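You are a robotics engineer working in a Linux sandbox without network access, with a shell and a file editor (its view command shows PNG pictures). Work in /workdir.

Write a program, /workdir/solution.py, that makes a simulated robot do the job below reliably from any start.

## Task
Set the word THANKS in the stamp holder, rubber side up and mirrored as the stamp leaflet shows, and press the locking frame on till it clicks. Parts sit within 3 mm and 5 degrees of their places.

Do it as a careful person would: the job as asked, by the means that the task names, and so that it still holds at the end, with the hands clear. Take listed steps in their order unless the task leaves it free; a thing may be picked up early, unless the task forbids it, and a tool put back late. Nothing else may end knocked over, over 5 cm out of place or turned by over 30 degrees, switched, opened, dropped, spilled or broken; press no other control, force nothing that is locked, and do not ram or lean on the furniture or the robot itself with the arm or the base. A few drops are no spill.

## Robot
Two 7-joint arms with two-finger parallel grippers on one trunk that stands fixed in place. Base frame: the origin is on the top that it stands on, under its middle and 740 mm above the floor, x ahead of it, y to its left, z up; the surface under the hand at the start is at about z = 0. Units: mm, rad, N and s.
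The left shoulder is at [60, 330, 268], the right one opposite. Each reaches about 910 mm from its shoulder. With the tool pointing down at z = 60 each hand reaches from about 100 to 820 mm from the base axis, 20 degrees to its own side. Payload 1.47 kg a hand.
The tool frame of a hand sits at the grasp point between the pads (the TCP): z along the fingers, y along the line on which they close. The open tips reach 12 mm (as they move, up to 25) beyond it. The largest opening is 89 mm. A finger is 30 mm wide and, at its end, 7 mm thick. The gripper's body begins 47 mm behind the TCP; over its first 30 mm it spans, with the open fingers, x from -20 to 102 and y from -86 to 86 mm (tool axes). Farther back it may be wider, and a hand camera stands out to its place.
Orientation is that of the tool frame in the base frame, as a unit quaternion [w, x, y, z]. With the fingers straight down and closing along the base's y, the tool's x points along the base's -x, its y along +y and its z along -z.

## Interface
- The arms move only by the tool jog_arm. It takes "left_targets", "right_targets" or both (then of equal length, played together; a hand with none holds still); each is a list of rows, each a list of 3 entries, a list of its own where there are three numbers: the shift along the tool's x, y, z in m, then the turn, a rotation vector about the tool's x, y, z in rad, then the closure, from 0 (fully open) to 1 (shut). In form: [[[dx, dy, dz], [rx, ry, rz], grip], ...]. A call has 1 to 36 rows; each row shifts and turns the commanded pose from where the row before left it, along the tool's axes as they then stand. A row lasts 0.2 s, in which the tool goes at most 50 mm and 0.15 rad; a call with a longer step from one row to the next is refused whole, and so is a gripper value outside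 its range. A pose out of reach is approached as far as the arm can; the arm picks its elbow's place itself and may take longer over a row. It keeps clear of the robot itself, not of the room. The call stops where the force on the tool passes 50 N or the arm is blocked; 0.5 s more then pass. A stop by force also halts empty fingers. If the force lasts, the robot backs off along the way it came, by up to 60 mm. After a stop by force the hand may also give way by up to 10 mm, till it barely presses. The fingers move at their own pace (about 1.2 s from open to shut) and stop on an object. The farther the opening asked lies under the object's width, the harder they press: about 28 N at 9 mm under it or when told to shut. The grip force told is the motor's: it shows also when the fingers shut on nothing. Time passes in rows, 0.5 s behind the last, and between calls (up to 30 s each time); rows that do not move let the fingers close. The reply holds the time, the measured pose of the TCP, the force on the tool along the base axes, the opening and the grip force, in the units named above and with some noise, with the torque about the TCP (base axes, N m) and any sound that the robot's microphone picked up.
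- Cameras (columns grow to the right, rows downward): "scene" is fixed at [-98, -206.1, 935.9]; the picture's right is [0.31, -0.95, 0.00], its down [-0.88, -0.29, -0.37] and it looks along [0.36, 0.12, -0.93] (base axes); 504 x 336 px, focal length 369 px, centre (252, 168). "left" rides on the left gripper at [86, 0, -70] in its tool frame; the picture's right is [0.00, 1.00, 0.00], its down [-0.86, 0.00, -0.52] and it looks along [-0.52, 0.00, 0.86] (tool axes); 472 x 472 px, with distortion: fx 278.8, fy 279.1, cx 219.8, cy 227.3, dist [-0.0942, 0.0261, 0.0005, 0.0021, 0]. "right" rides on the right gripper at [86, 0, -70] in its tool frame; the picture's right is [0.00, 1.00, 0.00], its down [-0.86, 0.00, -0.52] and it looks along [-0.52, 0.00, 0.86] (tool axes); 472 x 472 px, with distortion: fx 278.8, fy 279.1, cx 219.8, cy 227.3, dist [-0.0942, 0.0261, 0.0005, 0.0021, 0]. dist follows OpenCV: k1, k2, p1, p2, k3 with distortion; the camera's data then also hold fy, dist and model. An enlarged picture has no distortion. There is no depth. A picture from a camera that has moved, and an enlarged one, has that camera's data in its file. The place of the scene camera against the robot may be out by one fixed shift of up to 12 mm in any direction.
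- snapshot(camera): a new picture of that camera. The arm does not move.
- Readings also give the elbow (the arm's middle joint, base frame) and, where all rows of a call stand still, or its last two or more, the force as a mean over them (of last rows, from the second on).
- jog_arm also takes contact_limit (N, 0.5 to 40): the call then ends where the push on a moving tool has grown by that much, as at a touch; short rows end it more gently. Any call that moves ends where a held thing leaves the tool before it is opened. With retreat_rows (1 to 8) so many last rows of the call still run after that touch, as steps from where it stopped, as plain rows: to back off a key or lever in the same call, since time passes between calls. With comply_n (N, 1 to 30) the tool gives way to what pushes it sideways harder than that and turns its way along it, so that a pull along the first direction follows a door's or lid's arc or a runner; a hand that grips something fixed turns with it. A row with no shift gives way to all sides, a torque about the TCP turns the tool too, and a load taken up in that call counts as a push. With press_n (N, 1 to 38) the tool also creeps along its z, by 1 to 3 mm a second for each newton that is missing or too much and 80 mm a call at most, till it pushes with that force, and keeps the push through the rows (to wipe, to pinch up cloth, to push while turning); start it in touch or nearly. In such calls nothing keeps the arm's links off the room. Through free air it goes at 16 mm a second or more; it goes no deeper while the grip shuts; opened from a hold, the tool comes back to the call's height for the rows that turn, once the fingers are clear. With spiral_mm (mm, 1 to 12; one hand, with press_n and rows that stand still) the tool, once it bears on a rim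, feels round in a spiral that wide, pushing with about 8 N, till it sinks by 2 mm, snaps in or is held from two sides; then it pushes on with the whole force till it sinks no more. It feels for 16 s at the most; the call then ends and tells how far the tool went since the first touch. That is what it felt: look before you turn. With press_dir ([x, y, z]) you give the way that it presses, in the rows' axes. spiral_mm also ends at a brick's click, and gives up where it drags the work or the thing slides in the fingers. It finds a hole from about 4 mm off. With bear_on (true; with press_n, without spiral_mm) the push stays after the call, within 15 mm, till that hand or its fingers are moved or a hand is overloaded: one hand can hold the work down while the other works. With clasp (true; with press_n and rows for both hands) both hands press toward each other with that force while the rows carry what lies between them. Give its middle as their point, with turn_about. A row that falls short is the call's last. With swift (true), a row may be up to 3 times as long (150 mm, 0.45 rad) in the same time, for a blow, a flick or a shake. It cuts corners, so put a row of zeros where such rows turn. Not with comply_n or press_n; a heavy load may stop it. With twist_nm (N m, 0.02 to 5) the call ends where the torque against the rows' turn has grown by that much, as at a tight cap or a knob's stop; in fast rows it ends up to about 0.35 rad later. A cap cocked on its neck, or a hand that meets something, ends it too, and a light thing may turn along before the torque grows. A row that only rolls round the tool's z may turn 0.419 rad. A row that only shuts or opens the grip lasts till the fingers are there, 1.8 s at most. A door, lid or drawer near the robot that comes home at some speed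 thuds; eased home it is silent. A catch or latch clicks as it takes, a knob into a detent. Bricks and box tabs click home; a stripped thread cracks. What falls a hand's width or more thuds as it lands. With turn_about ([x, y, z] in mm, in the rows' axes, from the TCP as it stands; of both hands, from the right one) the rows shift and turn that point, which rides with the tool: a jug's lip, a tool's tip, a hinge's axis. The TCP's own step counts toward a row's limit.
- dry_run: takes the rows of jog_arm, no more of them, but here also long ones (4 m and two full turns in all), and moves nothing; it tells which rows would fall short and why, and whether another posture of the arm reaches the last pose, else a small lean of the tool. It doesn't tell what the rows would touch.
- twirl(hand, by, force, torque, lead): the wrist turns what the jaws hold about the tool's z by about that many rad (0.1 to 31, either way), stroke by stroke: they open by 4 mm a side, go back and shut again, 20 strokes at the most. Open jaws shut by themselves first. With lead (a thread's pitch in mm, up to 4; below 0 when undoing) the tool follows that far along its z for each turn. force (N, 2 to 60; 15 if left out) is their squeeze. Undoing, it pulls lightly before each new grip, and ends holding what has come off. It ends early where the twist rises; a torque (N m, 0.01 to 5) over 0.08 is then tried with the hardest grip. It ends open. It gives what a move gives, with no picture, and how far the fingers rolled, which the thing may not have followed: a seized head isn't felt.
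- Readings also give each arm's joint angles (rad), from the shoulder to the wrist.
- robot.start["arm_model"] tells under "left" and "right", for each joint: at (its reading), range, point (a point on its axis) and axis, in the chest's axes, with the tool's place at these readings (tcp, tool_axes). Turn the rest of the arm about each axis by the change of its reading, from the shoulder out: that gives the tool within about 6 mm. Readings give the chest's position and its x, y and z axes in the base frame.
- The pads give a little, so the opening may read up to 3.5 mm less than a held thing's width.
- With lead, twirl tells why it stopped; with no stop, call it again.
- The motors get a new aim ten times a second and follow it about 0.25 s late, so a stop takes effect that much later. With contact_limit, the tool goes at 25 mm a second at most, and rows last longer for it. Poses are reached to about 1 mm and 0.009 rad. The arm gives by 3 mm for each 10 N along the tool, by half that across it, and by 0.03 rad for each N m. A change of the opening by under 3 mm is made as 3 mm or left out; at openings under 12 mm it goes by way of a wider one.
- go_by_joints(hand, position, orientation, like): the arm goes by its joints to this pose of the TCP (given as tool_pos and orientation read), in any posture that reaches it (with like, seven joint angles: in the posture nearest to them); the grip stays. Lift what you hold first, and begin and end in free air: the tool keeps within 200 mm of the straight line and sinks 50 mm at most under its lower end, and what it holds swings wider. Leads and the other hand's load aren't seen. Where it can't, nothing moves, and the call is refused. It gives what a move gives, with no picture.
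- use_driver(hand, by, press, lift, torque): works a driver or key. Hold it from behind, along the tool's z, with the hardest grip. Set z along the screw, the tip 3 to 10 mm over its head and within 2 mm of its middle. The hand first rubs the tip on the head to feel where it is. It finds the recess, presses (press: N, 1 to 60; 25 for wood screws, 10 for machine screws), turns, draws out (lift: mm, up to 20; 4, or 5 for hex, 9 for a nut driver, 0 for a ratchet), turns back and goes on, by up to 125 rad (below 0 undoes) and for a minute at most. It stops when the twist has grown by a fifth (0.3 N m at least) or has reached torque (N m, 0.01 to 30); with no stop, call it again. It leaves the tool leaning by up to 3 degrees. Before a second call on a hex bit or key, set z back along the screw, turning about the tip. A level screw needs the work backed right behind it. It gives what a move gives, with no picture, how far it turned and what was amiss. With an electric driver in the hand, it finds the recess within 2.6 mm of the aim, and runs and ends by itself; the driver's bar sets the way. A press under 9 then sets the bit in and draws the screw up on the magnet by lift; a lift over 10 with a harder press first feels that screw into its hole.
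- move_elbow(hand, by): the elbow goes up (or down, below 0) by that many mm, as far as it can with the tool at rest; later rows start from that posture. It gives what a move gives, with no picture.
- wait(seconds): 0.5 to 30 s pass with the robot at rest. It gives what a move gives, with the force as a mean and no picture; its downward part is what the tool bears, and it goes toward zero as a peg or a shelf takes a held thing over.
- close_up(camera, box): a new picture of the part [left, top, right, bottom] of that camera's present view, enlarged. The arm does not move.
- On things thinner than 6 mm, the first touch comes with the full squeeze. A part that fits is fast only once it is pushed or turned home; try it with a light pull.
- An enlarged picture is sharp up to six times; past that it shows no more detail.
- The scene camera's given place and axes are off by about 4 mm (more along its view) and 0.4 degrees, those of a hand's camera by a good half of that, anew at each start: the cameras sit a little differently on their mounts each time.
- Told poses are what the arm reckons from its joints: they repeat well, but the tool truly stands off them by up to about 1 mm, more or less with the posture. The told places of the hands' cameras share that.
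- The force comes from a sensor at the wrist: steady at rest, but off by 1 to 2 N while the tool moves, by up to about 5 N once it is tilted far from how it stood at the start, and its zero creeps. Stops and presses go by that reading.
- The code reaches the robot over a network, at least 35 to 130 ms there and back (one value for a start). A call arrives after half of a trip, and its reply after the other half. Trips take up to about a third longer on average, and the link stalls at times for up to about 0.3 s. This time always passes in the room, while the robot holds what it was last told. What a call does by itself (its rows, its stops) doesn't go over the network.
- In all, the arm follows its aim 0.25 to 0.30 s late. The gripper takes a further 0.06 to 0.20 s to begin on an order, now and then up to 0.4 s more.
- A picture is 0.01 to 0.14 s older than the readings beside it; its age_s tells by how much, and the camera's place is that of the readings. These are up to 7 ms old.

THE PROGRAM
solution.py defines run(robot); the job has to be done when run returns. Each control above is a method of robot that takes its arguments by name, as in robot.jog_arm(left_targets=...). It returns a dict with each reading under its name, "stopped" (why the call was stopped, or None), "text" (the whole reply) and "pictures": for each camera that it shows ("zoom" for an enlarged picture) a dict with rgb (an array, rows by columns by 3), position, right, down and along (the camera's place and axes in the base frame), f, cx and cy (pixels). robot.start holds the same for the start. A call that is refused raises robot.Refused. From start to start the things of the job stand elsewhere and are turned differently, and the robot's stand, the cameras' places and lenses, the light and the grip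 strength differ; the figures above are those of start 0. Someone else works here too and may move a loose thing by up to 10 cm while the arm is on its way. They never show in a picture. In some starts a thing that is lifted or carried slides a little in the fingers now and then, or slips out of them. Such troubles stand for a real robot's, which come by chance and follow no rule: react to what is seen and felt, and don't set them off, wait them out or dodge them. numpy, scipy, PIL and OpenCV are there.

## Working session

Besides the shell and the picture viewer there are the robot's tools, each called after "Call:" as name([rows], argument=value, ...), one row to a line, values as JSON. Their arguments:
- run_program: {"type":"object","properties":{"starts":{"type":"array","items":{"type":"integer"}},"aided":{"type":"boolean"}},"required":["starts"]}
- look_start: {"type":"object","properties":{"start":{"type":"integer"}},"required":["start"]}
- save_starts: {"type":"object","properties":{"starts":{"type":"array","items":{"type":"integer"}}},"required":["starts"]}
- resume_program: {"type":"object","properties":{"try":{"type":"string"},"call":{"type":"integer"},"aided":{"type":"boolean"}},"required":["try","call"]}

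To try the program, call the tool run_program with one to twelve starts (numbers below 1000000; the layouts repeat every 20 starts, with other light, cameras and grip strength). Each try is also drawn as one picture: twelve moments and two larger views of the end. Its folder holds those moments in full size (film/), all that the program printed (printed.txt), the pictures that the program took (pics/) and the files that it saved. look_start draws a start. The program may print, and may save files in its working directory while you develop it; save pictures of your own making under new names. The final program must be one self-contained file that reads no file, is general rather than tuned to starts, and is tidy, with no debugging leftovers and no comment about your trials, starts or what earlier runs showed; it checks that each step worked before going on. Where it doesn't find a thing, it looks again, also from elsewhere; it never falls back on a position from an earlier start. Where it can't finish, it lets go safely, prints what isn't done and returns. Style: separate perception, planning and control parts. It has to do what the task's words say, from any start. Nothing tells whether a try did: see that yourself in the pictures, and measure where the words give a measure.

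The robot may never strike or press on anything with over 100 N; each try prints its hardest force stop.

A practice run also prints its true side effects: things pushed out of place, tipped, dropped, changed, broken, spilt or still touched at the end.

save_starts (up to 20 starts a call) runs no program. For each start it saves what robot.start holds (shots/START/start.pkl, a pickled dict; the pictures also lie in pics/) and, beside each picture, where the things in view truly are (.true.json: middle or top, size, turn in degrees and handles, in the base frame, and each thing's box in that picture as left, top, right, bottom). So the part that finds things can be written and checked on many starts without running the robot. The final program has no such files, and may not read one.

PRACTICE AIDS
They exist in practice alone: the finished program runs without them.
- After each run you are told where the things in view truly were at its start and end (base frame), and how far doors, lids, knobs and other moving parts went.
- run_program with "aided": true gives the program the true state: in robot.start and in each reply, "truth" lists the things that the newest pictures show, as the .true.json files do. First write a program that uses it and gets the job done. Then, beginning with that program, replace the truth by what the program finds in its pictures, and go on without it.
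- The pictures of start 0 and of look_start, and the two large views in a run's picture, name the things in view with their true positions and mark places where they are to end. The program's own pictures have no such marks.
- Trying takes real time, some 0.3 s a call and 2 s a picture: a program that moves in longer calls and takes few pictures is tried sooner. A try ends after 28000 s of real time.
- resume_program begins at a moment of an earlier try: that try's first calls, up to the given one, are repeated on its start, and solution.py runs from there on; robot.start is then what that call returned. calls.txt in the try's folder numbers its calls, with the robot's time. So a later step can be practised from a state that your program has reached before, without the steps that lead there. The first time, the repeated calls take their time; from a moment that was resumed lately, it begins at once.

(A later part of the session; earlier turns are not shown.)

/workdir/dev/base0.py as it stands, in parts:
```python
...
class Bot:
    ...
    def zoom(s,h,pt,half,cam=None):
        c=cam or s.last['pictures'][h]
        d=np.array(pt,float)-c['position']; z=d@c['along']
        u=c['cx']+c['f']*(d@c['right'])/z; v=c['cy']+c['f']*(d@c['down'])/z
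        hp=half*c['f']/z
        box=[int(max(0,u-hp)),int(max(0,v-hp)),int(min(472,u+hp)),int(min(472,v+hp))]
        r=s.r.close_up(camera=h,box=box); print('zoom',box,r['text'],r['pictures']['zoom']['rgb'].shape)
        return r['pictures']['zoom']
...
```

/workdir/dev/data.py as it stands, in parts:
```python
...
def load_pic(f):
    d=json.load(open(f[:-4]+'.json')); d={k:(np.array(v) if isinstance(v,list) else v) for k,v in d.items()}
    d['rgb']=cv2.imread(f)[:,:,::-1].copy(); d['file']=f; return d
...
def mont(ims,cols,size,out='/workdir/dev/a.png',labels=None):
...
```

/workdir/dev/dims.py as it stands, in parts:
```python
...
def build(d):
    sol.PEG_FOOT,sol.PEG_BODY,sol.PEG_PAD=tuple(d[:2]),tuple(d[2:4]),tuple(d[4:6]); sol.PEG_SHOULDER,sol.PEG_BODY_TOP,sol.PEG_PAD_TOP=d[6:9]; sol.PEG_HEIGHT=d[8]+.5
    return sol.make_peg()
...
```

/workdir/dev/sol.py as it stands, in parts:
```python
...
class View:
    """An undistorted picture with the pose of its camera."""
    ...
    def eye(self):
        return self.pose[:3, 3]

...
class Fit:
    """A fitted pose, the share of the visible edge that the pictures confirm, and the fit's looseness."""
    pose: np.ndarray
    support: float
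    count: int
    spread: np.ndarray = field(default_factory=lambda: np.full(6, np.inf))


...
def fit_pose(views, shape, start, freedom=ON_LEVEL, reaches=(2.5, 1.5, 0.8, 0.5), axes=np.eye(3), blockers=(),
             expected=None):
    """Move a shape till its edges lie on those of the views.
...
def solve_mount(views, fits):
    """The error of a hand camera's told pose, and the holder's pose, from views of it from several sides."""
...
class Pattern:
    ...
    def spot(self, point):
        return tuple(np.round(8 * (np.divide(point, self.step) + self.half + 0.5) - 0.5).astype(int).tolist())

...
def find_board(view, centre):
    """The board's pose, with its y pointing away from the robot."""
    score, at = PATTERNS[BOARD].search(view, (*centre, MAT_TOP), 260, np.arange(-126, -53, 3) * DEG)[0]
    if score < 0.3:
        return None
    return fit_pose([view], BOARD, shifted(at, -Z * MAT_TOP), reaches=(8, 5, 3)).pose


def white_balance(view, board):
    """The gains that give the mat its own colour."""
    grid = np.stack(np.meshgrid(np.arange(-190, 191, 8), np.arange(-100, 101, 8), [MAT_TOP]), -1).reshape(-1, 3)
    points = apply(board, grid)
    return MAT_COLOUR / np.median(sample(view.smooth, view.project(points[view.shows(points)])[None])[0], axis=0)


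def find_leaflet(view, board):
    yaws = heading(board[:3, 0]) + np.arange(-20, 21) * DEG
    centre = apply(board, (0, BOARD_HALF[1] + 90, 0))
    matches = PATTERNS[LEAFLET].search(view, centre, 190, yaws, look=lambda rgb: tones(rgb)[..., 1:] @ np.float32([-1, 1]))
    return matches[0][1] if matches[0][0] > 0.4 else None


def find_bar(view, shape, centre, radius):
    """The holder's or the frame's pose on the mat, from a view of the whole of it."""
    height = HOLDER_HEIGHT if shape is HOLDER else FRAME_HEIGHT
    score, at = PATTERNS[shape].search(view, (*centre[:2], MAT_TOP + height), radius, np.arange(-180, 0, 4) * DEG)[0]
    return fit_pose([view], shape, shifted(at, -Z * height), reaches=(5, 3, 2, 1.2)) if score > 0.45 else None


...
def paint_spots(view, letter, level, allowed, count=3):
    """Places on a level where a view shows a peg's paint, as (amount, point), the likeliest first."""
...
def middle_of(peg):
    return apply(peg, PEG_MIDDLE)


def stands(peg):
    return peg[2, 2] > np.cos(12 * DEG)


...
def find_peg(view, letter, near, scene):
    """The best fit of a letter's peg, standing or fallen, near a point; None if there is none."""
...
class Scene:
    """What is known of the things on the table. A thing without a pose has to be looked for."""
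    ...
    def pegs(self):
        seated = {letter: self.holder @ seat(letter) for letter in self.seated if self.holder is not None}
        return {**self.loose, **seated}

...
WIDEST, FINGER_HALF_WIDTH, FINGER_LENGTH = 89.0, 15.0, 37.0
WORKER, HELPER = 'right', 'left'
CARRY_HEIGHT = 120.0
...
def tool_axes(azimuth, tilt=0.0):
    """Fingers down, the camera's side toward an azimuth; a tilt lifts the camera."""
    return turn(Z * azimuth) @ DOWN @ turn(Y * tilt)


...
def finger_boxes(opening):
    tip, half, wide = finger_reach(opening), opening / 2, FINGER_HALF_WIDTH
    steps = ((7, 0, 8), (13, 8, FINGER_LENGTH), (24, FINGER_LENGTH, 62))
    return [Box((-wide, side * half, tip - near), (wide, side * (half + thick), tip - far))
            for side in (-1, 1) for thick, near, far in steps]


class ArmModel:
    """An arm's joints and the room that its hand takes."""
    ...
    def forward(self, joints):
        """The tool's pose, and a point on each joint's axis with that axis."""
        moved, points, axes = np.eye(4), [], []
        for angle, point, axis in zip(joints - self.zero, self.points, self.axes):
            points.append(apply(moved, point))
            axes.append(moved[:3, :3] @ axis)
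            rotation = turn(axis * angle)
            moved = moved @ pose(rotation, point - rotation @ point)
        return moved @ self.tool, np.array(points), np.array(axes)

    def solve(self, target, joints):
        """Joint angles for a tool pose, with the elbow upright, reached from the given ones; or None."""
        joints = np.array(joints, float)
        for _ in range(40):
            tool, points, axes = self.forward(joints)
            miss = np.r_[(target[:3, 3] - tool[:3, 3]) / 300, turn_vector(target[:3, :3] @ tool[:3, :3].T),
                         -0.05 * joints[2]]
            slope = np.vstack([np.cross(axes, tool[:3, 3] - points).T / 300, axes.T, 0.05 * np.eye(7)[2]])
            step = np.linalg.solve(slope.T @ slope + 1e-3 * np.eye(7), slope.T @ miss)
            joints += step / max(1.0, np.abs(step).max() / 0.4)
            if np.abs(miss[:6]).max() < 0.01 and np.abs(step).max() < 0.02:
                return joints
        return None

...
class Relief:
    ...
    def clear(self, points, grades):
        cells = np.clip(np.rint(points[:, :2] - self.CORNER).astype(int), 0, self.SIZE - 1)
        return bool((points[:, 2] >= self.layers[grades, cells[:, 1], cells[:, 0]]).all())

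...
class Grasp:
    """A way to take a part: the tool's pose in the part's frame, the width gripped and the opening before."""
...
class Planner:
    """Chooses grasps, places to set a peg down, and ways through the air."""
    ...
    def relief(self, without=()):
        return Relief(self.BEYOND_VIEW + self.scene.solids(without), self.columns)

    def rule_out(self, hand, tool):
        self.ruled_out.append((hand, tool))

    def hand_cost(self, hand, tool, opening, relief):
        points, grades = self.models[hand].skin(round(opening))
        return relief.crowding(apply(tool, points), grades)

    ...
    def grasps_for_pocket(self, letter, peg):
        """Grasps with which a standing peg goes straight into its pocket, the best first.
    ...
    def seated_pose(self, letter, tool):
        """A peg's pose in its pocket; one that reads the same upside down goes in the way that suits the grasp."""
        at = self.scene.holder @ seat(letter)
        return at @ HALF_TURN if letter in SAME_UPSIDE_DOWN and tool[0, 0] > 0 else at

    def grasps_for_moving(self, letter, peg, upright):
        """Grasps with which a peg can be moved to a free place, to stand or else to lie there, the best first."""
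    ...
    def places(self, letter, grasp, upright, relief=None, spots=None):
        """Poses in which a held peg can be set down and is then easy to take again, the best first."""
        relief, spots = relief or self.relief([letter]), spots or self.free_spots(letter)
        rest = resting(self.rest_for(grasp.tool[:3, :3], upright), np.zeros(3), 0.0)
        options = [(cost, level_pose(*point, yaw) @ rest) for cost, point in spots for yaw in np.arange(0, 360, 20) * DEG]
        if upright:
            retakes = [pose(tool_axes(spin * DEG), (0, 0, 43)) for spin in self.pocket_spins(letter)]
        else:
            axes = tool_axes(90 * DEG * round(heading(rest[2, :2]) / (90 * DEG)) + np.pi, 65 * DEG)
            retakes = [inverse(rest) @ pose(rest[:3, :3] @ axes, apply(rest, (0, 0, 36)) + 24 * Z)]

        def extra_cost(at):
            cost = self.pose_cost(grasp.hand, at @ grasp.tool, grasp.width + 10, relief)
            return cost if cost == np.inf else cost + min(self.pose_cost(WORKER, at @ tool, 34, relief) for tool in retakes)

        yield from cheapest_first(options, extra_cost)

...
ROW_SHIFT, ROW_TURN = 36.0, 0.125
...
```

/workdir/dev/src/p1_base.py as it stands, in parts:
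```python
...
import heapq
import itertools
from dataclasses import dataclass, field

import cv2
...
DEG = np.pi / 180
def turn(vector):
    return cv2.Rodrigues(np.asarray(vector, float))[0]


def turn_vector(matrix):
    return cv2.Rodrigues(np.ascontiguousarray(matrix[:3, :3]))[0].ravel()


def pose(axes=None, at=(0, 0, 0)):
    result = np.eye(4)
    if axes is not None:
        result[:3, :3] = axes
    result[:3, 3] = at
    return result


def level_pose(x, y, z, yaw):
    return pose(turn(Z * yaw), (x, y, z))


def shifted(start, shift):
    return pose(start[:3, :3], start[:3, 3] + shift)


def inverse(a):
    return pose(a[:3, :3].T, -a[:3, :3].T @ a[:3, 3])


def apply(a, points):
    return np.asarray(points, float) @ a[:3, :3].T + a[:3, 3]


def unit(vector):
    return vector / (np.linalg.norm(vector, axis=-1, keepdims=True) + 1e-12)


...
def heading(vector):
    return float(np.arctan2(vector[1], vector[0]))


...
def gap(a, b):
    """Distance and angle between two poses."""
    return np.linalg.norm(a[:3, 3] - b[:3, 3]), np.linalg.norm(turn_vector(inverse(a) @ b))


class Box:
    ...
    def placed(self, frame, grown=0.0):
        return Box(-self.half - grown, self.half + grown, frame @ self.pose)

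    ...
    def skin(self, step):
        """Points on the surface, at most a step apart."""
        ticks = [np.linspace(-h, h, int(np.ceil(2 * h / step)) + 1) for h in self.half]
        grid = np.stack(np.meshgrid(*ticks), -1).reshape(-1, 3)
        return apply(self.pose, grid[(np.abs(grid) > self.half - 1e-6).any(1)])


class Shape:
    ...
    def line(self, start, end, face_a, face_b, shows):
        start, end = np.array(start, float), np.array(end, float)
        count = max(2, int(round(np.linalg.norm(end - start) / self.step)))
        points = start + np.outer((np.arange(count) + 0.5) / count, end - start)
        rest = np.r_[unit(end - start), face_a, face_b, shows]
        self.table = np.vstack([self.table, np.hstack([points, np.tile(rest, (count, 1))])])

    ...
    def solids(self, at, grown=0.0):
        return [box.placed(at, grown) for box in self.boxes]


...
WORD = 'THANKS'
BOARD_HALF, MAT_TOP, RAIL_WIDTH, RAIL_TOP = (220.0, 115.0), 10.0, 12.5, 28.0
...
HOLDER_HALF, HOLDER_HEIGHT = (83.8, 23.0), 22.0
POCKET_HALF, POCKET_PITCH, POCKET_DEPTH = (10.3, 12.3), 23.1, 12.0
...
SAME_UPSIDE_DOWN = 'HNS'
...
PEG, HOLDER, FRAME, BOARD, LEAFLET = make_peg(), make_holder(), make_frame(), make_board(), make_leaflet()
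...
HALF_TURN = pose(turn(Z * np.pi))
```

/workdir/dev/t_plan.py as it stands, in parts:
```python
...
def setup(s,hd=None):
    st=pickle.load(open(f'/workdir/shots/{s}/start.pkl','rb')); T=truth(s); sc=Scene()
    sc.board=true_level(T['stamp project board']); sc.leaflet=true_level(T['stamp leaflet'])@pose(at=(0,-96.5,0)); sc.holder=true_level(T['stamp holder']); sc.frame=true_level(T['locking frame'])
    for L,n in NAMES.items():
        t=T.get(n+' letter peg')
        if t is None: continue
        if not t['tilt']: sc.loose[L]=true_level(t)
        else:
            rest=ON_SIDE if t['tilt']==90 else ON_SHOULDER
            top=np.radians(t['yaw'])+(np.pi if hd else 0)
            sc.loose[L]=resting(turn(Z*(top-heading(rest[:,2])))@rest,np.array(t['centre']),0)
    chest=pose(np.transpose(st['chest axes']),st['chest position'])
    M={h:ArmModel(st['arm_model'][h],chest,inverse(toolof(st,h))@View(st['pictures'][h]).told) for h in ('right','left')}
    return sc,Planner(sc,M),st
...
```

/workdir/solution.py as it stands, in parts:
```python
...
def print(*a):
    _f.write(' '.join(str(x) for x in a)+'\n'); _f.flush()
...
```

```bash
cd /workdir/dev; python3 - <<'E'
p='src/p1_base.py'; s=open(p).read()
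s=s.replace('''    return cv2.Rodrigues(np.asarray(vector, float))[0]
''','''    """The rotation matrix of a rotation vector."""
    x, y, z = map(float, vector)
    angle = math.sqrt(x * x + y * y + z * z) + 1e-12
    a, b = math.sin(angle) / angle, 2 * (math.sin(angle / 2) / angle) ** 2
    return np.array([[1 - b * (y * y + z * z), b * x * y - a * z, b * x * z + a * y],
                     [b * x * y + a * z, 1 - b * (x * x + z * z), b * y * z - a * x],
                     [b * x * z - a * y, b * y * z + a * x, 1 - b * (x * x + y * y)]])
''').replace("import itertools\n","import itertools\nimport math\n")
s=s.replace("    return cv2.Rodrigues(np.ascontiguousarray(matrix[:3, :3]))[0].ravel()","    return Rotation.from_matrix(matrix[:3, :3]).as_rotvec()")
open(p,'w').write(s)
p='src/p5_plan.py'; s=open(p).read()
a=s.index("        moved, points, axes = np.eye(4), [], []"); b=s.index("    def solve(")
s=s[:a]+'''        rotation, shift, points, axes = np.eye(3), np.zeros(3), [], []
        for angle, point, axis in zip(joints - self.zero, self.points, self.axes):
            points.append(rotation @ point + shift)
            axes.append(rotation @ axis)
            rotation = rotation @ turn(axis * angle)
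            shift = points[-1] - rotation @ point
        return pose(rotation, shift) @ self.tool, np.array(points), np.array(axes)

'''+s[b:]
s=s.replace("for _ in range(40):","for _ in range(25):").replace("-0.05 * joints[2]]","-0.15 * joints[2]]").replace("0.05 * np.eye(7)[2]","0.15 * np.eye(7)[2]").replace("/ 0.4)","/ 0.6)").replace("np.abs(step).max() < 0.02","np.abs(step).max() < 0.05")
open(p,'w').write(s)
E
cat > src/p6_control.py <<'E'


# ======================================================================================
# Control
# ======================================================================================

class Mishap(Exception):
    """A step did not work out; the job takes stock and tries again."""


class Link:
    """The robot, with its latest readings."""

    def __init__(self, robot):
        self.robot = robot
        self.readings = dict(robot.start)

    def call(self, control, **arguments):
        try:
            reply = getattr(self.robot, control)(**arguments)
        except self.robot.Refused as refusal:
            raise Mishap(f'{control} was refused: {refusal}') from refusal
        self.readings.update(reply)
        return reply


class Arm:
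    """One arm with its gripper."""

    ROWS_PER_CALL = 36

    def __init__(self, link, side):
        self.link, self.side = link, side
        self.closure = 0.0

    def reading(self, name):
        return self.link.readings[f'{self.side}_{name}']

    @property
    def tool(self):
        w, x, y, z = self.reading('orientation')
        return pose(Rotation.from_quat((x, y, z, w)).as_matrix(), self.reading('tool_pos'))

    @property
    def opening(self):
        return self.reading('opening')

    @property
    def joints(self):
        return np.array(self.reading('joint angles'))

    def rows(self, poses):
        """Rows that lead through poses; each makes up for the rounding of the one before."""
        at, rows = self.tool, []
        for target in poses:
            step = inverse(at) @ target
            shift, spin = np.round(step[:3, 3], 1), np.round(turn_vector(step), 4)
            at = at @ pose(turn(spin), shift)
            rows.append([(shift / 1000).tolist(), spin.tolist(), self.closure])
        return rows

    def jog(self, rows, **options):
        reply = self.link.call('jog_arm', **{f'{self.side}_targets': rows}, **options)
        note('  jog', self.side[0], len(rows), options, self.tool[:3, 3], 'F', self.reading('ft_force'), 'op', self.opening, reply['stopped'], extras(reply))  # DEV
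        return reply

    def follow(self, poses, **options):
        """Go through poses; returns why the arm stopped on the way, or None."""
        rows = self.rows(poses)
        for first in range(0, len(rows), self.ROWS_PER_CALL):
            if stopped := self.jog(rows[first:first + self.ROWS_PER_CALL], **options)['stopped']:
                return stopped
        return None

    def move(self, target, step=ROW_SHIFT, **options):
        return self.follow(line(self.tool, target, step), **options)

    def rise(self, height):
        return self.move(shifted(self.tool, Z * height), 25)

    def reaches(self, poses):
        stride = int(np.ceil(len(poses) / self.ROWS_PER_CALL))
        rows = self.rows(poses[::-stride][::-1])
        text = self.link.call('dry_run', **{f'{self.side}_targets': rows})['text']
        if 'fall short' in text: note('  dry', text[:260])  # DEV
        return 'fall short' not in text

    def set_opening(self, opening):
        self.closure = round(float(np.clip(1 - opening / WIDEST, 0, 1)), 3)
        self.jog(self.rows([self.tool]))

    def rest(self):
        self.link.call('wait', seconds=0.5)


class Camera:
    """A hand's camera, with the corrections found for its mount and its colours."""

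    SMALLEST_BOX = 72

    def __init__(self, arm, picture):
        self.arm = arm
        self.mount = inverse(arm.tool) @ View(picture).told
        self.focus = np.array([picture['f'], picture.get('fy', picture['f'])])
        self.centre = np.array([picture['cx'], picture['cy']])
        self.distortion = np.array(picture.get('dist', np.zeros(5)), float)
        self.size = picture['rgb'].shape[0]
        self.mount_fix, self.balance = None, np.ones(3)

    def tool_for(self, position, along, right):
        """The tool's pose with the camera at a position, looking along a direction."""
        along = unit(np.asarray(along, float))
        down = unit(np.cross(along, right))
        return pose(np.stack([np.cross(down, along), down, along], 1), position) @ inverse(self.mount)

    def tool_facing(self, point, axes, height):
        """The tool's pose with these axes from which a point shows clear of the fingers, so far below the camera."""
        ray = axes @ self.mount[:3, :3] @ (0, -0.25, 1)
        return pose(axes, point + ray * height / ray[2] - axes @ self.mount[:3, 3])

    def look(self, point=None, half=0.0):
        """A view of all that the camera sees, or enlarged to so many mm around a point."""
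        box = [0, 0, self.size, self.size]
        if point is not None:
            local = apply(inverse(self.arm.tool @ self.mount), point)
            flat = np.clip(local[:2] / max(local[2], 1.0), -1.2, 1.2)
            radius = flat @ flat
            middle = self.centre + self.focus * flat * (1 + self.distortion[0] * radius + self.distortion[1] * radius ** 2)
            reach = int(np.clip(half * self.focus[0] / max(local[2], 1.0), self.SMALLEST_BOX / 2, self.size / 2))
            middle = np.clip(middle.astype(int), reach, self.size - reach)
            box = [*(middle - reach).tolist(), *(middle + reach).tolist()]
        picture = self.arm.link.call('close_up', camera=self.arm.side, box=box)['pictures']['zoom']
        fingers = [finger.placed(self.arm.tool, 0.8) for finger in finger_boxes(self.arm.opening)]
        return View(picture, np.eye(4) if self.mount_fix is None else self.mount_fix, self.balance, fingers)
E
cat > src/p7_job.py <<'E'


# ======================================================================================
# The job
# ======================================================================================

class Hand:
    """An arm, its camera and what it holds."""

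    def __init__(self, link, side):
        self.side = side
        self.arm = Arm(link, side)
        self.camera = Camera(self.arm, link.readings['pictures'][side])
        chest = pose(np.transpose(link.readings['chest axes']), link.readings['chest position'])
        self.model = ArmModel(link.readings['arm_model'][side], chest, self.camera.mount)
        self.outward = np.sign(self.model.shoulder[1])
        self.parked = False
        self.holding = self.part_in_tool = None

    @property
    def shape(self):
        return FRAME if self.holding is FRAME else PEG

    @property
    def part(self):
        return self.arm.tool @ self.part_in_tool

    def tool_for(self, part):
        return part @ inverse(self.part_in_tool)

    def load(self):
        """Points on what the hand holds, in the tool's frame."""
        boxes = [] if self.holding is None else self.shape.solids(self.part_in_tool)
        return np.vstack([np.zeros((0, 3))] + [box.skin(8) for box in boxes])


class Job:
    VIEWPOINTS = [((240, -70, 480), (375, -10, 0)), ((250, -220, 460), (375, -130, 0)),
                  ((230, 60, 400), (340, 140, 0)), ((340, -330, 400), (400, -280, 0)), ((330, 170, 300), (380, 300, 0))]
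    HOVER = 55.0
    ATTEMPTS = 12

    def __init__(self, robot):
        link = Link(robot)
        self.hands = {side: Hand(link, side) for side in (WORKER, HELPER)}
        self.worker = self.hands[WORKER]
        self.scene = Scene()
        self.planner = Planner(self.scene, {side: hand.model for side, hand in self.hands.items()})
        self.locked = False

    # ---- Moving about

    def park(self, hand):
        if not hand.parked:
            hand.parked = self.go(hand, pose(tool_axes(-hand.outward * 90 * DEG), (270, hand.outward * 500, 330)))

    def go(self, hand, goal, then=()):
        """Go through the air to a pose from which further ones are in reach; False if there is no such way."""
        arm = hand.arm
        routes = self.planner.routes(hand.side, arm.tool, arm.joints, goal, arm.opening, hand.load())
        route = next((route for route in itertools.islice(routes, 3) if arm.reaches(route + list(then))), None)
        if route is None:
            note('no route', hand.side, goal[:3, 3])  # DEV
            return False
        hand.parked = False
        if stopped := arm.follow(route):
            raise Mishap(f'the {hand.side} arm was stopped on its way: {stopped}')
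        if np.greater(gap(arm.tool, goal), (15, 0.1)).any():
            raise Mishap(f'the {hand.side} arm did not get where it was sent')
        return True

    def bring_in(self, hand):
        """Make room for a hand, and get its camera ready."""
        for other in self.hands.values():
            if other is not hand:
                self.park(other)
        if hand.camera.mount_fix is None and self.scene.holder is not None:
            self.calibrate(hand)

    # ---- Looking

    def viewpoints(self):
        """Take the working hand from one viewpoint over the table to the next."""
        self.bring_in(self.worker)
        self.worker.arm.set_opening(WIDEST)
        for position, point in self.VIEWPOINTS:
            if self.go(self.worker, self.worker.camera.tool_for(position, np.subtract(point, position), Y)):
                self.worker.arm.rest()
                yield self.worker.camera

    def survey(self):
        """Look for all that has no known pose."""
        scene = self.scene
        for camera in self.viewpoints():
            self.find_furniture(camera)
            if scene.holder is None or scene.leaflet is None:
                continue
            if camera.mount_fix is None:
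                self.calibrate(self.worker)
                scene.board = scene.leaflet = scene.frame = None
                return self.survey()
            self.find_pegs(camera)
            note('survey', {k: middle_of(v).round() for k, v in scene.loose.items()}, scene.holder[:3, 3])  # DEV
            if len(scene.pegs()) == len(WORD) and scene.frame is not None:
                break

    def find_furniture(self, camera):
        scene = self.scene
        view = camera.look()
        if scene.board is None:
            scene.board = find_board(view, (280, 0))
            if scene.board is None:
                return
            camera.balance = camera.balance * white_balance(view, scene.board)
        if scene.leaflet is None:
            scene.leaflet = find_leaflet(view, scene.board)
        for shape, name in ((HOLDER, 'holder'), (FRAME, 'frame')):
            if getattr(scene, name) is None and (fit := find_bar(view, shape, scene.board[:3, 3], 220)):
                fit = fit_pose([camera.look(fit.pose[:3, 3], 110)], shape, fit.pose, reaches=(3, 2, 1))
                note('found', name, fit.pose[:3, 3], heading(fit.pose[:3, 0]) / DEG, fit.support)  # DEV
                setattr(scene, name, fit.pose if fit.support > 0.45 else None)

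    def find_pegs(self, camera):
        scene = self.scene
        tiles = [camera.look((x, y, 0), 135) for x in (130, 370) for y in (-300, -100, 100, 300)]
        for tile in tiles:
            tile.blockers += LEAFLET.solids(scene.leaflet)

        def on_table(points):
            return (points[:, 0] > 0) & (points[:, 0] < 560) & (np.abs(points[:, 1]) < 460)

        for letter in WORD:
            if letter in scene.pegs():
                continue
            spots = [spot for tile in tiles for spot in paint_spots(tile, letter, 22, on_table)]
            tried = []
            for _, point in sorted(spots, key=lambda spot: -spot[0]):
                if len(tried) < 5 and all(np.linalg.norm(point - other) > 20 for other in tried):
                    tried.append(point)
                    if fit := find_peg(camera.look(point, 48), letter, point, scene):
                        scene.loose[letter] = fit.pose
                        break

    def calibrate(self, hand):
        """Find how a hand's camera truly sits on its mount, by looking at the holder from four sides."""
        scene, camera, views, fits = self.scene, hand.camera, [], []
        hand.arm.set_opening(WIDEST)
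        top = apply(scene.holder, (0, 0, HOLDER_HEIGHT))
        ahead = heading(top - hand.model.shoulder)
        for azimuth, tilt in ((125, 31), (40, 0), (-45, 10), (-130, 15)):
            if self.go(hand, camera.tool_facing(top, tool_axes(ahead - hand.outward * azimuth * DEG, tilt * DEG), 200)):
                hand.arm.rest()
                view = camera.look(top, 100)
                view.blockers += scene.blockers([HOLDER, BOARD])
                fit = fit_pose([view], HOLDER, scene.holder, (20, 20, 3, 0.01, 0.01, 0.5), (7, 5, 3, 2, 1.2, 0.8))
                note('calib', fit.pose[:3, 3], fit.support)  # DEV
                if fit.support > 0.5:
                    views.append(view)
                    fits.append(fit)
        if len(views) < 3:
            raise Mishap(f'the {hand.side} camera did not see the holder from enough sides')
        camera.mount_fix, holder = solve_mount(views, fits)
        note('mount', camera.mount_fix[:3, 3], turn_vector(camera.mount_fix) / DEG, holder[:3, 3])  # DEV
        scene.holder = level_pose(*holder[:2, 3], MAT_TOP, heading(holder[:3, 0]))
        camera.balance = camera.balance * white_balance(camera.look(), scene.board)

    # ---- Taking and setting down

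    def hover(self, grasps, part):
        """Bring a hand over the first of some grasps that the arm can reach, and return that grasp."""
        for grasp in itertools.islice(grasps, 10):
            hand, tool = self.hands[grasp.hand], part @ grasp.tool
            self.bring_in(hand)
            above = shifted(tool, Z * self.HOVER)
            if abs(hand.arm.opening - grasp.opening) > 3:
                hand.arm.set_opening(grasp.opening)
            near = np.less(gap(hand.arm.tool, above), (25, 20 * DEG)).all()
            if near and hand.arm.reaches([above, tool]) and not hand.arm.move(above) or self.go(hand, above, then=[tool]):
                hand.arm.rest()
                return grasp
            self.planner.rule_out(grasp.hand, tool)
        return None

    def take(self, name, grasp, part):
        """Come down on a part from above, grip it and lift it."""
        hand, tool = self.hands[grasp.hand], part @ grasp.tool
        arm = hand.arm
        arm.move(shifted(tool, Z * 35))
        if arm.move(tool, 5, contact_limit=5):
            self.planner.rule_out(grasp.hand, tool)
            raise Mishap('the fingers met something on their way down')
        arm.set_opening(0)
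        if abs(arm.opening - grasp.width) > 3.5:
            arm.set_opening(max(grasp.opening, arm.opening + 8))
            raise Mishap(f'the fingers shut to {arm.opening} mm')
        hand.holding, hand.part_in_tool = name, inverse(arm.tool) @ part
        if name is FRAME:
            self.scene.frame = None
        else:
            del self.scene.loose[name]
        arm.rise(self.HOVER)
        self.check_hold(hand)

    def check_hold(self, hand, view=None):
        """See how the held part lies in the fingers now."""
        if hand.arm.opening < 12:
            hand.holding = None
            raise Mishap('the part slipped out of the fingers')
        if view is None:
            hand.arm.rest()
            view = self.look_at_load(hand)
        tool = hand.arm.tool
        fit = find_held(view, hand.shape, tool, hand.part_in_tool)
        if fit is None:
            raise Mishap('the held part does not lie in the fingers as it should')
        change = inverse(tool) @ fit.pose @ inverse(hand.part_in_tool)  # DEV
        note('held', apply(inverse(tool), fit.pose[:3, 3]) - hand.part_in_tool[:3, 3], turn_vector(change) / DEG, round(fit.support, 2), fit.spread[:3])  # DEV
        hand.part_in_tool = inverse(tool) @ fit.pose

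    def look_at_load(self, hand):
        if hand.holding is FRAME:
            return hand.camera.look()
        return hand.camera.look(middle_of(hand.part), 32)

    def let_go(self, hand):
        hand.arm.set_opening(hand.arm.opening + 10)
        hand.holding = None
        hand.arm.rise(self.HOVER)

    def set_down(self, hand, upright):
        """Put the held peg down on a free place."""
        letter, arm = hand.holding, hand.arm
        grasp = Grasp(hand.side, inverse(hand.part_in_tool), arm.opening, arm.opening + 10)
        for place in itertools.islice(self.planner.places(letter, grasp, upright), 12):
            tool = hand.tool_for(place)
            if self.go(hand, shifted(tool, Z * 40), then=[tool]):
                break
            self.planner.rule_out(hand.side, tool)
        else:
            raise Mishap('no free place is in reach')
        note('set down', letter, upright, place[:3, 3])  # DEV
        self.check_hold(hand)
        tool = hand.tool_for(place)
        arm.move(shifted(tool, Z * 8), 16)
        arm.move(shifted(tool, -Z * 3), 2, contact_limit=4)
        self.let_go(hand)
        self.scene.loose[letter] = place

    # ---- The steps

    def peg_grasps(self, letter):
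        """Kinds of grasp for a loose peg, from those that finish it to those that only get it further."""
        peg = self.scene.loose[letter]
        yield 'insert', self.planner.grasps_for_pocket(letter, peg)
        yield 'stand', self.planner.grasps_for_moving(letter, peg, upright=True)
        yield 'lay', self.planner.grasps_for_moving(letter, peg, upright=False)

    def take_peg(self, letter):
        """Pick a letter's peg up after a close look; returns the hand and what the grasp is good for."""
        scene = self.scene
        for _ in range(4):
            peg = scene.loose[letter]
            purpose, grasp = next(((purpose, grasp) for purpose, grasps in self.peg_grasps(letter)
                                   if (grasp := self.hover(grasps, peg))), (None, None))
            if grasp is None:
                raise Mishap(f'no grasp was found for the {letter}')
            hand = self.hands[grasp.hand]
            fit = find_peg(hand.camera.look(middle_of(peg), 40), letter, middle_of(peg), scene)
            if fit is None:
                raise Mishap(f'the {letter} is no longer where it was')
            seen = min((fit.pose, fit.pose @ HALF_TURN), key=lambda at: gap(at, peg)[1]
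                       ) if letter in SAME_UPSIDE_DOWN or not stands(fit.pose) else fit.pose
            scene.loose[letter] = seen
            note('hover', letter, purpose, grasp.hand, 'tip', apply(grasp.tool, (0, 0, 25)), 'tool z', (seen @ grasp.tool)[:3, 2], seen[:3, 3], gap(seen, peg), round(fit.support, 2))  # DEV
            if np.less(gap(seen, peg), (6, 12 * DEG)).all() and np.isfinite(self.planner.hand_cost(
                    hand.side, seen @ grasp.tool, grasp.opening, self.planner.relief([letter]))):
                self.take(letter, grasp, seen)
                return hand, purpose
        raise Mishap(f'the {letter} could not be pinned down')

    def look_at_holder(self, hand, reaches=(2, 1.2, 0.7, 0.5)):
        """Measure the held part and the holder in the same pictures."""
        scene = self.scene
        hand.arm.rest()
        close, wide = self.look_at_load(hand), hand.camera.look()
        self.check_hold(hand, close)
        blockers = scene.blockers([HOLDER, BOARD]) + hand.shape.solids(hand.part, 1.0)
        fit = fit_pose([wide, close], HOLDER, scene.holder, (20, 20, 1, 0.003, 0.003, 0.5), reaches, blockers=blockers)
        note('holder', fit.pose[:3, 3], turn_vector(fit.pose) / DEG, round(fit.support, 2))  # DEV
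        if fit.support < 0.45:
            raise Mishap('the holder is no longer where it was')
        scene.holder = fit.pose

    def insert(self, hand):
        letter, arm, scene = hand.holding, hand.arm, self.scene

        def over_pocket(height):
            at = self.planner.seated_pose(letter, inverse(hand.part_in_tool))
            return hand.tool_for(shifted(at, Z * (POCKET_DEPTH + height)))

        if not self.go(hand, over_pocket(32), then=[over_pocket(-POCKET_DEPTH)]):
            raise Mishap('the pocket is out of reach')
        self.look_at_holder(hand, (5, 3, 2, 1.2, 0.7, 0.5))
        arm.move(over_pocket(27))
        arm.move(over_pocket(4), 5, contact_limit=4)
        for attempt in range(6):
            self.look_at_holder(hand)
            for _ in range(6):
                miss = over_pocket(0)[:3, 3] - arm.tool[:3, 3]
                off = apply(inverse(self.planner.seated_pose(letter, inverse(hand.part_in_tool))), hand.part[:3, 3])
                note('align', off, turn_vector(inverse(over_pocket(0)) @ arm.tool) / DEG)  # DEV
                if np.abs(off[:2]).max() < 0.15 and off[2] < POCKET_DEPTH + 3:
                    break
                arm.follow([over_pocket(8), over_pocket(5), over_pocket(1.8)])
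                arm.rest()
            arm.move(shifted(arm.tool, Z * (-off[2] - 2)), 2, contact_limit=4)
            off = apply(inverse(self.planner.seated_pose(letter, inverse(hand.part_in_tool))), hand.part[:3, 3])
            note('PLUNGE', letter, attempt, off)  # DEV
            if off[2] < 2:
                self.look_at_holder(hand)  # DEV
                note('inside', apply(inverse(self.planner.seated_pose(letter, inverse(hand.part_in_tool))), hand.part[:3, 3]))  # DEV
                self.let_go(hand)
                scene.seated.add(letter)
                return
        raise Mishap(f'the {letter} did not go into its pocket')

    def set_letter(self, letter):
        if letter not in self.scene.loose:
            raise Mishap(f'the {letter} was not found')
        hand, purpose = self.take_peg(letter)
        if purpose == 'insert':
            self.insert(hand)
        else:
            self.set_down(hand, upright=purpose == 'stand')

    def recover(self):
        """Empty the hands, and look for the loose things anew."""
        for hand in self.hands.values():
            if hand.holding is not None and hand.arm.opening < 12:
                hand.holding = None
            if hand.arm.tool[2, 3] < CARRY_HEIGHT:
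                hand.arm.rise(CARRY_HEIGHT - hand.arm.tool[2, 3])
            if hand.holding is not None:
                self.set_down(hand, upright=stands(hand.part))
        self.scene.loose.clear()
        self.scene.holder = self.scene.frame = None
        self.survey()

    def do(self):
        self.survey()
        for letter in WORD:
            for attempt in range(self.ATTEMPTS):
                if letter in self.scene.seated:
                    break
                try:
                    self.set_letter(letter)
                except Mishap as mishap:
                    note('MISHAP', mishap)  # DEV
                    print(letter, mishap)  # DEV
                    self.mishaps = getattr(self, 'mishaps', 0) + 1  # DEV
                    if self.mishaps > 4: return  # DEV
                    self.recover()


def run(robot):
    Job(robot).do()
E
cat >> src/p3_find.py <<'E'


def find_held(view, shape, tool, part_in_tool):
    """The fit of a part between the fingers, which may have slid along them or swung about their line."""
    freedom = (5, 0.7, 3, 0.01, 0.15, 0.01)
    slides = [(0, 0, 0)] + list(itertools.product((0, -4, 4), (0, 4, 8), (0, -0.2, 0.2, -0.45, 0.45)))
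    best = None
    for along_x, along_z, swing in slides:
        pads = pose(at=(along_x, 0, 18 + along_z)) @ pose(turn(Y * swing)) @ pose(at=(0, 0, -18))
        fit = fit_pose([view], shape, tool @ pads @ part_in_tool, freedom, (2.5, 1.5, 0.8, 0.5, 0.3), tool[:3, :3])
        if best is None or fit.support > best.support:
            best = fit
        if best.support > 0.62:
            break
    return best if best.support > 0.42 else None
E
cat > src/p0_dev.py <<'E'
E
rm src/p0_dev.py; cat > src/p9_dev.py <<'E'
_log = None  # DEV
def note(*a):  # DEV
    global _log  # DEV
    if _log is None: _log = open('log.txt', 'w'); np.set_printoptions(precision=2, suppress=True, linewidth=250)  # DEV
    _log.write(' '.join(('%.2f' % x if isinstance(x, float) else str(np.array(x)) if isinstance(x, tuple) else str(x)) for x in a) + '\n'); _log.flush()  # DEV
def extras(r):  # DEV
    return ' / '.join(l for l in r['text'].split('\n') if l and not l.startswith(('left_', 'right_', 'chest', 'clock', 'right joints', 'left joints')))[:300]  # DEV
E
cat > build.sh <<'E'
#!/bin/bash
# build.sh: dev build -> sol.py and ../solution.py ; build.sh final: strip DEV lines
cd /workdir/dev; cat src/p*.py > sol.py
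if [ "$1" = final ]; then grep -v '# DEV$' sol.py > ../solution.py; else cp sol.py ../solution.py; fi
E
./build.sh; time timeout 300 python3 -u t_plan.py 0 7
```

```text
start 7
   A LAY r az75 tilt-27 tip[ 0  3 16] w20/34 -> [275. 134.  23.] r az130 tilt-27 | UP r az-50 tilt-33 tip[ 0  2 22] w20/34 -> [418. 300.   0.] r az10 tilt65 | IN r az-80 tilt0 tip[-6  0 16] w18/32 5.7s
   K LAY l az-48 tilt-22 tip[ 0  0 18] w20/34 -> [ 199. -153.   23.] l az-150 tilt-22 | UP r az30 tilt-33 tip[ 0  2 22] w20/34 -> [142. 108.  10.] r az170 tilt65 | IN r az80 tilt0 tip[-6  0 16] w18/32 4.9s
   S IN r az166 tilt25 tip[-14   0  22] w18/32 0.9s
real	0m13.433s
user	0m12.497s
sys	0m1.051s
```

Call:
run_program(starts=[19])

```text
start 19: the program crashed; ended at 529 s after 517 calls; force stops 0; side effects: none; picture: runs/010_start19/film.png
truly, at the start (base frame, mm): pink letter peg middle [262.0, 147.0, 28.0], turned 83.0 degrees; yellow letter peg middle [416.0, -192.0, 28.0], turned -97.0 degrees; green letter peg middle [322.0, -139.0, 28.0], turned -87.0 degrees; blue letter peg middle [299.0, 131.0, 28.0], turned -3.0 degrees; orange letter peg middle [232.0, 75.0, 28.0], turned -164.0 degrees; purple letter peg middle [256.0, -164.0, 28.0], turned -161.0 degrees; locking frame middle [395.0, 0.0, 18.0], turned -88.0 degrees; stamp holder middle [309.0, 0.0, 21.0], turned -90.0 degrees; stamp project board middle [327.0, 0.0, 14.0], turned -90.0 degrees; stamp leaflet middle [584.0, 31.0, 133.0], turned -85.0 degrees
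truly, at the end (base frame, mm): pink letter peg middle [313.0, -79.0, 38.0], turned -88.0 degrees; yellow letter peg middle [312.0, -55.0, 38.0], turned -88.0 degrees; green letter peg middle [173.0, 132.0, 18.0], turned -140.0 degrees; blue letter peg middle [299.0, 131.0, 28.0], turned -3.0 degrees; orange letter peg middle [232.0, 75.0, 28.0], turned -164.0 degrees; purple letter peg middle [256.0, -164.0, 28.0], turned -161.0 degrees; locking frame middle [395.0, 0.0, 18.0], turned -88.0 degrees; stamp holder middle [311.0, -20.0, 21.0], turned -88.0 degrees; stamp project board middle [327.0, 0.0, 14.0], turned -90.0 degrees; stamp leaflet middle [584.0, 31.0, 133.0], turned -85.0 degrees
H the H did not go into its pocket
H the H did not go into its pocket
A the A did not go into its pocket
Traceback (most recent call last):
  File "solution.py", line 1618, in do
    self.set_letter(letter)
    ~~~~~~~~~~~~~~~^^^^^^^^
  File "solution.py", line 1594, in set_letter
    self.insert(hand)
    ~~~~~~~~~~~^^^^^^
  File "solution.py", line 1587, in insert
    raise Mishap(f'the {letter} did not go into its pocket')
<run_path>.Mishap: the A did not go into its pocket

During handling of the above exception, another exception occurred:

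Traceback (most recent call last):
  File "solution.py", line 1628, in run
    Job(robot).do()
    ~~~~~~~~~~~~~^^
  File "solution.py", line 1624, in do
    self.recover()
    ~~~~~~~~~~~~^^
  File "solution.py", line 1606, in recover
    self.set_down(hand, upright=stands(hand.part))
    ~~~~~~~~~~~~~^^^^^^^^^^^^^^^^^^^^^^^^^^^^^^^^^
  File "solution.py", line 1498, in set_down
    if self.go(hand, shifted(tool, Z * 40), then=[tool]):
       ~~~~~~~^^^^^^^^^^^^^^^^^^^^^^^^^^^^^^^^^^^^^^^^^^
  File "solution.py", line 1329, in go
    raise Mishap(f'the {hand.side} arm was stopped on its way: {stopped}')
<run_path>.Mishap: the right arm was stopped on its way: stopped in row 10 (right hand): the held thing left the tool; the commanded pose is now the measured one
```

```bash
cd /workdir/runs/010_start19; ls; ls pics | wc -l; head -90 log.txt | cut -c1-230
```

```text
calls.txt
film
film.png
log.txt
pics
printed.txt
solution.py
268
  jog l 13 {} [269.7 500.5 330.1] F [0.1, -0.1, 0.0] op 89.00 None 
  jog r 1 {} [ 376.7 -107.4  314.6] F [0.0, 0.3, 0.1] op 89.00 None 
  jog r 4 {} [302.6 -57.8 389.7] F [0.4, 0.5, -0.6] op 89.00 None 
found holder [313.69   2.14  10.  ] -89.99 0.84
found frame [400.24   1.83  10.  ] -88.01 0.82
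  jog r 1 {} [302.3 -57.5 390.2] F [0.4, 0.1, 0.0] op 89.00 None 
  jog r 8 {} [399.9  -2.5 127.8] F [0.3, -0.4, -0.2] op 89.00 None 
calib [313.18   2.12  11.18] 1.00
  jog r 17 {} [315.5 -21.1 161.6] F [0.1, 0.2, -0.5] op 89.00 None 
calib [312.78  -2.92  12.51] 1.00
  jog r 14 {} [267.9  -4.5 147.9] F [0.3, -0.2, -0.4] op 89.00 None 
calib [307.69  -3.27  12.07] 1.00
  jog r 15 {} [300.6  56.7 141.8] F [0.3, -0.2, 0.0] op 89.00 None 
calib [306.85   1.92  12.03] 1.00
mount [-2.18 -2.36  0.55] [ 0.2  -0.11 -0.01] [310.03  -0.38  10.7 ]
  jog r 1 {} [300.4  56.6 141.7] F [0.1, -0.2, -0.1] op 89.00 None 
  jog r 36 {} [303.1 -43.3 359.7] F [0.6, 0.4, -0.4] op 89.00 None 
  jog r 5 {} [303.1 -57.2 390.7] F [0.3, 0.2, -0.1] op 89.00 None 
found frame [396.28  -1.05  10.  ] -87.95 0.89
survey {'T': array([263., 146.,  28.]), 'H': array([ 417., -193.,   28.]), 'A': array([ 323., -140.,   28.]), 'N': array([300., 130.,  28.]), 'K': array([233.,  74.,  28.]), 'S': array([ 257., -165.,   28.])} [310.03  -0.38  10.  
  jog r 1 {} [303.2 -57.1 390.6] F [0.5, 0.1, 0.1] op 32.00 None 
  jog r 36 {} [270.5 127.5 157.6] F [0.2, -0.2, -0.2] op 32.00 None 
  jog r 7 {} [264.6 158.  108.1] F [0.3, 0.0, 0.1] op 32.00 None 
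hover T insert right tip [14.94  0.   19.11] tool z [ 0.01  0.09 -1.  ] [262.95 147.25  10.  ] [1.48 0.  ] 0.86
  jog r 1 {} [264.5 160.6  89.6] F [0.0, -0.1, 0.3] op 32.00 None 
  jog r 8 {'contact_limit': 5} [264.3 158.9  53.4] F [0.6, -0.2, -0.1] op 32.00 None 
  jog r 1 {} [264.6 159.3  53.4] F [0.3, 0.1, 0.1] op 17.90 None 
  jog r 3 {} [264.3 159.  109.2] F [0.6, 0.5, -0.5] op 17.90 None 
held [-0.04 -1.25 -0.59] [ 0.01 -0.19  0.2 ] 0.93 [0.11 0.03 0.17]
  jog r 30 {} [311.8 -70.6 107.4] F [0.7, 0.3, -0.1] op 17.90 None 
held [-3.37  1.26  6.89] [-0.08  2.    0.04] 0.70 [0.2  0.03 0.3 ]
holder [309.87  -0.72  10.38] [  0.     0.03 -89.98] 1.00
  jog r 1 {} [310.2 -64.7 109.3] F [0.5, 0.5, 0.0] op 17.90 None 
  jog r 5 {'contact_limit': 4} [309.4 -64.6  85.7] F [0.6, 0.2, 0.0] op 17.90 None 
held [-0.26  0.21  0.38] [0.02 0.37 0.08] 0.69 [0.35 0.05 0.54]
holder [310.01  -0.53  10.3 ] [  0.     0.04 -89.99] 1.00
align [-0.31 -0.11 15.68] [-0.14  0.53 -0.14]
  jog r 3 {} [310.4 -65.4  83.7] F [0.3, 0.1, -0.5] op 17.90 None 
align [ 0.99  0.58 13.61] [ 0.11 -0.03 -0.15]
  jog r 3 {} [308.3 -63.9  84.2] F [0.3, -0.3, -0.2] op 17.90 None 
align [-0.37 -0.55 13.9 ] [ 0.13 -0.2   0.25]
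  jog r 3 {} [309.6 -64.6  83.2] F [0.6, -0.1, -0.1] op 17.90 None 
align [ 0.31  0.03 13.73] [-0.3   0.05 -0.13]
  jog r 3 {} [309.8 -64.3  84. ] F [0.3, 0.1, -0.1] op 17.90 None 
align [ 0.06 -0.2  13.9 ] [ 0.18 -0.12 -0.24]
  jog r 3 {} [309.8 -64.3  84.3] F [0.4, 0.2, -0.2] op 17.90 None 
align [-0.04 -0.02 14.1 ] [ 0.21 -0.12  0.25]
  jog r 9 {'contact_limit': 4} [309.9 -64.2  78.2] F [0.3, -0.5, 0.6] op 17.90 stopped in row 6 (right hand): the force on the tool changed by as much as was asked; the commanded pose now lies on the row's line, as far along as th
PLUNGE T 0 [-0.03  0.08  7.9 ]
held [ 2.8   0.21 -5.24] [-0.01 -2.55 -0.01] 0.95 [0.12 0.02 0.17]
holder [309.72  -0.44  10.35] [ -0.01   0.05 -89.97] 1.00
align [-3.52  0.65 12.69] [ 0.1  -2.75  0.26]
  jog r 3 {} [309.1 -69.9  78.5] F [0.2, 0.2, 0.0] op 17.90 None 
align [-0.01 -0.04 13.63] [-0.07  0.17  0.19]
  jog r 8 {'contact_limit': 4} [309.1 -69.3  64.9] F [0.4, -0.1, 0.3] op 17.90 stopped in row 8 (right hand): the force on the tool changed by as much as was asked; the commanded pose now lies on the row's line, as far along as th
PLUNGE T 1 [-0.5  -0.03 -0.07]
held [2.76 0.08 0.16] [-0.07  4.49  0.09] 0.74 [0.14 0.03 0.19]
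holder [309.79  -0.4    9.97] [ -0.     0.08 -89.98] 1.00
inside [-3.21  0.09 -0.05]
  jog r 1 {} [309.2 -69.3  64.9] F [0.5, 0.0, 0.1] op 28.20 None 
  jog r 3 {} [309.1 -70.  120. ] F [0.6, -0.3, 0.0] op 28.20 None 
  jog r 1 {} [309.2 -69.9 120. ] F [0.5, 0.0, 0.0] op 32.00 None 
  jog r 6 {} [ 418.9 -180.8  107.8] F [0.2, 0.5, 0.3] op 32.00 None 
hover H insert right tip [12.   0.  17.8] tool z [ 0. -0. -1.] [ 416.93 -192.65   10.  ] [0.48 0.  ] 0.93
  jog r 1 {} [ 418.9 -180.5   87.6] F [0.5, 0.0, 0.2] op 32.00 None 
  jog r 7 {'contact_limit': 5} [ 417.5 -180.6   52.9] F [0.8, -0.7, 0.0] op 32.00 None 
  jog r 1 {} [ 417.4 -180.6   52.8] F [0.4, 0.1, 0.5] op 17.90 None 
  jog r 3 {} [ 418.  -180.7  108.5] F [0.2, 0.1, -0.5] op 17.90 None 
held [0.98 0.08 0.09] [0.08 1.68 0.14] 0.72 [2.13 0.18 2.38]
  jog r 8 {} [307.7 -22.6 105.9] F [0.2, 0.1, 0.3] op 17.90 None 
held [1.07 0.03 0.12] [ 0.1  0.9 -0. ] 0.76 [2.13 0.18 2.42]
holder [309.99  -0.22  10.39] [ -0.02   0.09 -90.01] 0.98
  jog r 1 {} [309. -23. 102.] F [0.1, -0.1, 0.2] op 17.90 None 
  jog r 5 {'contact_limit': 4} [309.3 -22.9  78.8] F [0.1, 0.1, 0.0] op 17.90 None 
held [ 0.99  0.06 -1.03] [ 0.07 -0.51  0.02] 0.77 [1.89 0.16 2.14]
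holder [310.    -0.42  10.37] [ -0.04   0.09 -89.99] 0.99
align [ 1.26 -0.47 17.16] [ 0.07 -0.62 -0.08]
  jog r 3 {} [308.5 -24.8  75.9] F [0.4, 0.0, 0.4] op 17.90 None 
align [-0.11  0.15 13.93] [-0.17  0.1  -0.08]
  jog r 8 {'contact_limit': 4} [308.7 -24.5  75.9] F [0.6, 0.0, 0.6] op 17.90 stopped in row 2 (right hand): the force on the tool changed by as much as was asked; the commanded pose now lies on the row's line, as far along as the
PLUNGE H 0 [ 0.19 -0.05 13.93]
held [ 0.06  0.12 -0.13] [ 0.07 -0.19  0.07] 0.78 [2.05 0.17 2.32]
holder [309.88  -0.25  10.05] [ -0.05   0.11 -89.97] 0.99
align [ 0.09 -0.28 14.37] [-0.12 -0.09 -0.  ]
  jog r 3 {} [308.3 -24.8  75.8] F [0.3, 0.3, 1.4] op 17.90 None 
align [-0.21  0.12 14.37] [-0.12 -0.09 -0.  ]
  jog r 3 {} [308.7 -24.   75.8] F [1.0, 0.2, 1.6] op 17.90 None 
align [ 0.31  0.09 14.31] [ 0.13 -0.34 -0.01]
  jog r 3 {} [308.7 -24.8  76.1] F [-0.5, -0.5, 4.1] op 17.90 None 
align [ 0.02 -0.27 14.51] [-0.12  0.23  0.08]
```

```bash
cd /workdir/runs/010_start19; grep -n "close_up" calls.txt | sed -n 24,48p | cut -c1-120; python3 - <<'E'
import sys; sys.path.insert(0,'/workdir/dev')
from data import *
fs=sorted(glob.glob('pics/*zoom.png'))[24:44]
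mont([load_pic(f)['rgb'] for f in fs],5,310,labels=[f[5:8] for f in fs])
E
```

```text
48:48 51.2 s close_up
54:54 65.3 s close_up
60:60 72.3 s close_up
64:64 80.4 s close_up
65:65 80.5 s close_up
69:69 84.7 s close_up
70:70 84.8 s close_up
83:83 99.5 s close_up
84:84 99.6 s close_up
89:89 105.6 s close_up
90:90 105.8 s close_up
97:97 112.8 s close_up
103:103 119.5 s close_up
107:107 123.3 s close_up
108:108 123.4 s close_up
112:112 127.0 s close_up
113:113 127.2 s close_up
118:118 131.8 s close_up
119:119 131.9 s close_up
134:134 147.9 s close_up
135:135 148.2 s close_up
150:150 164.3 s close_up
151:151 164.4 s close_up
166:166 180.6 s close_up
167:167 180.7 s close_up
```

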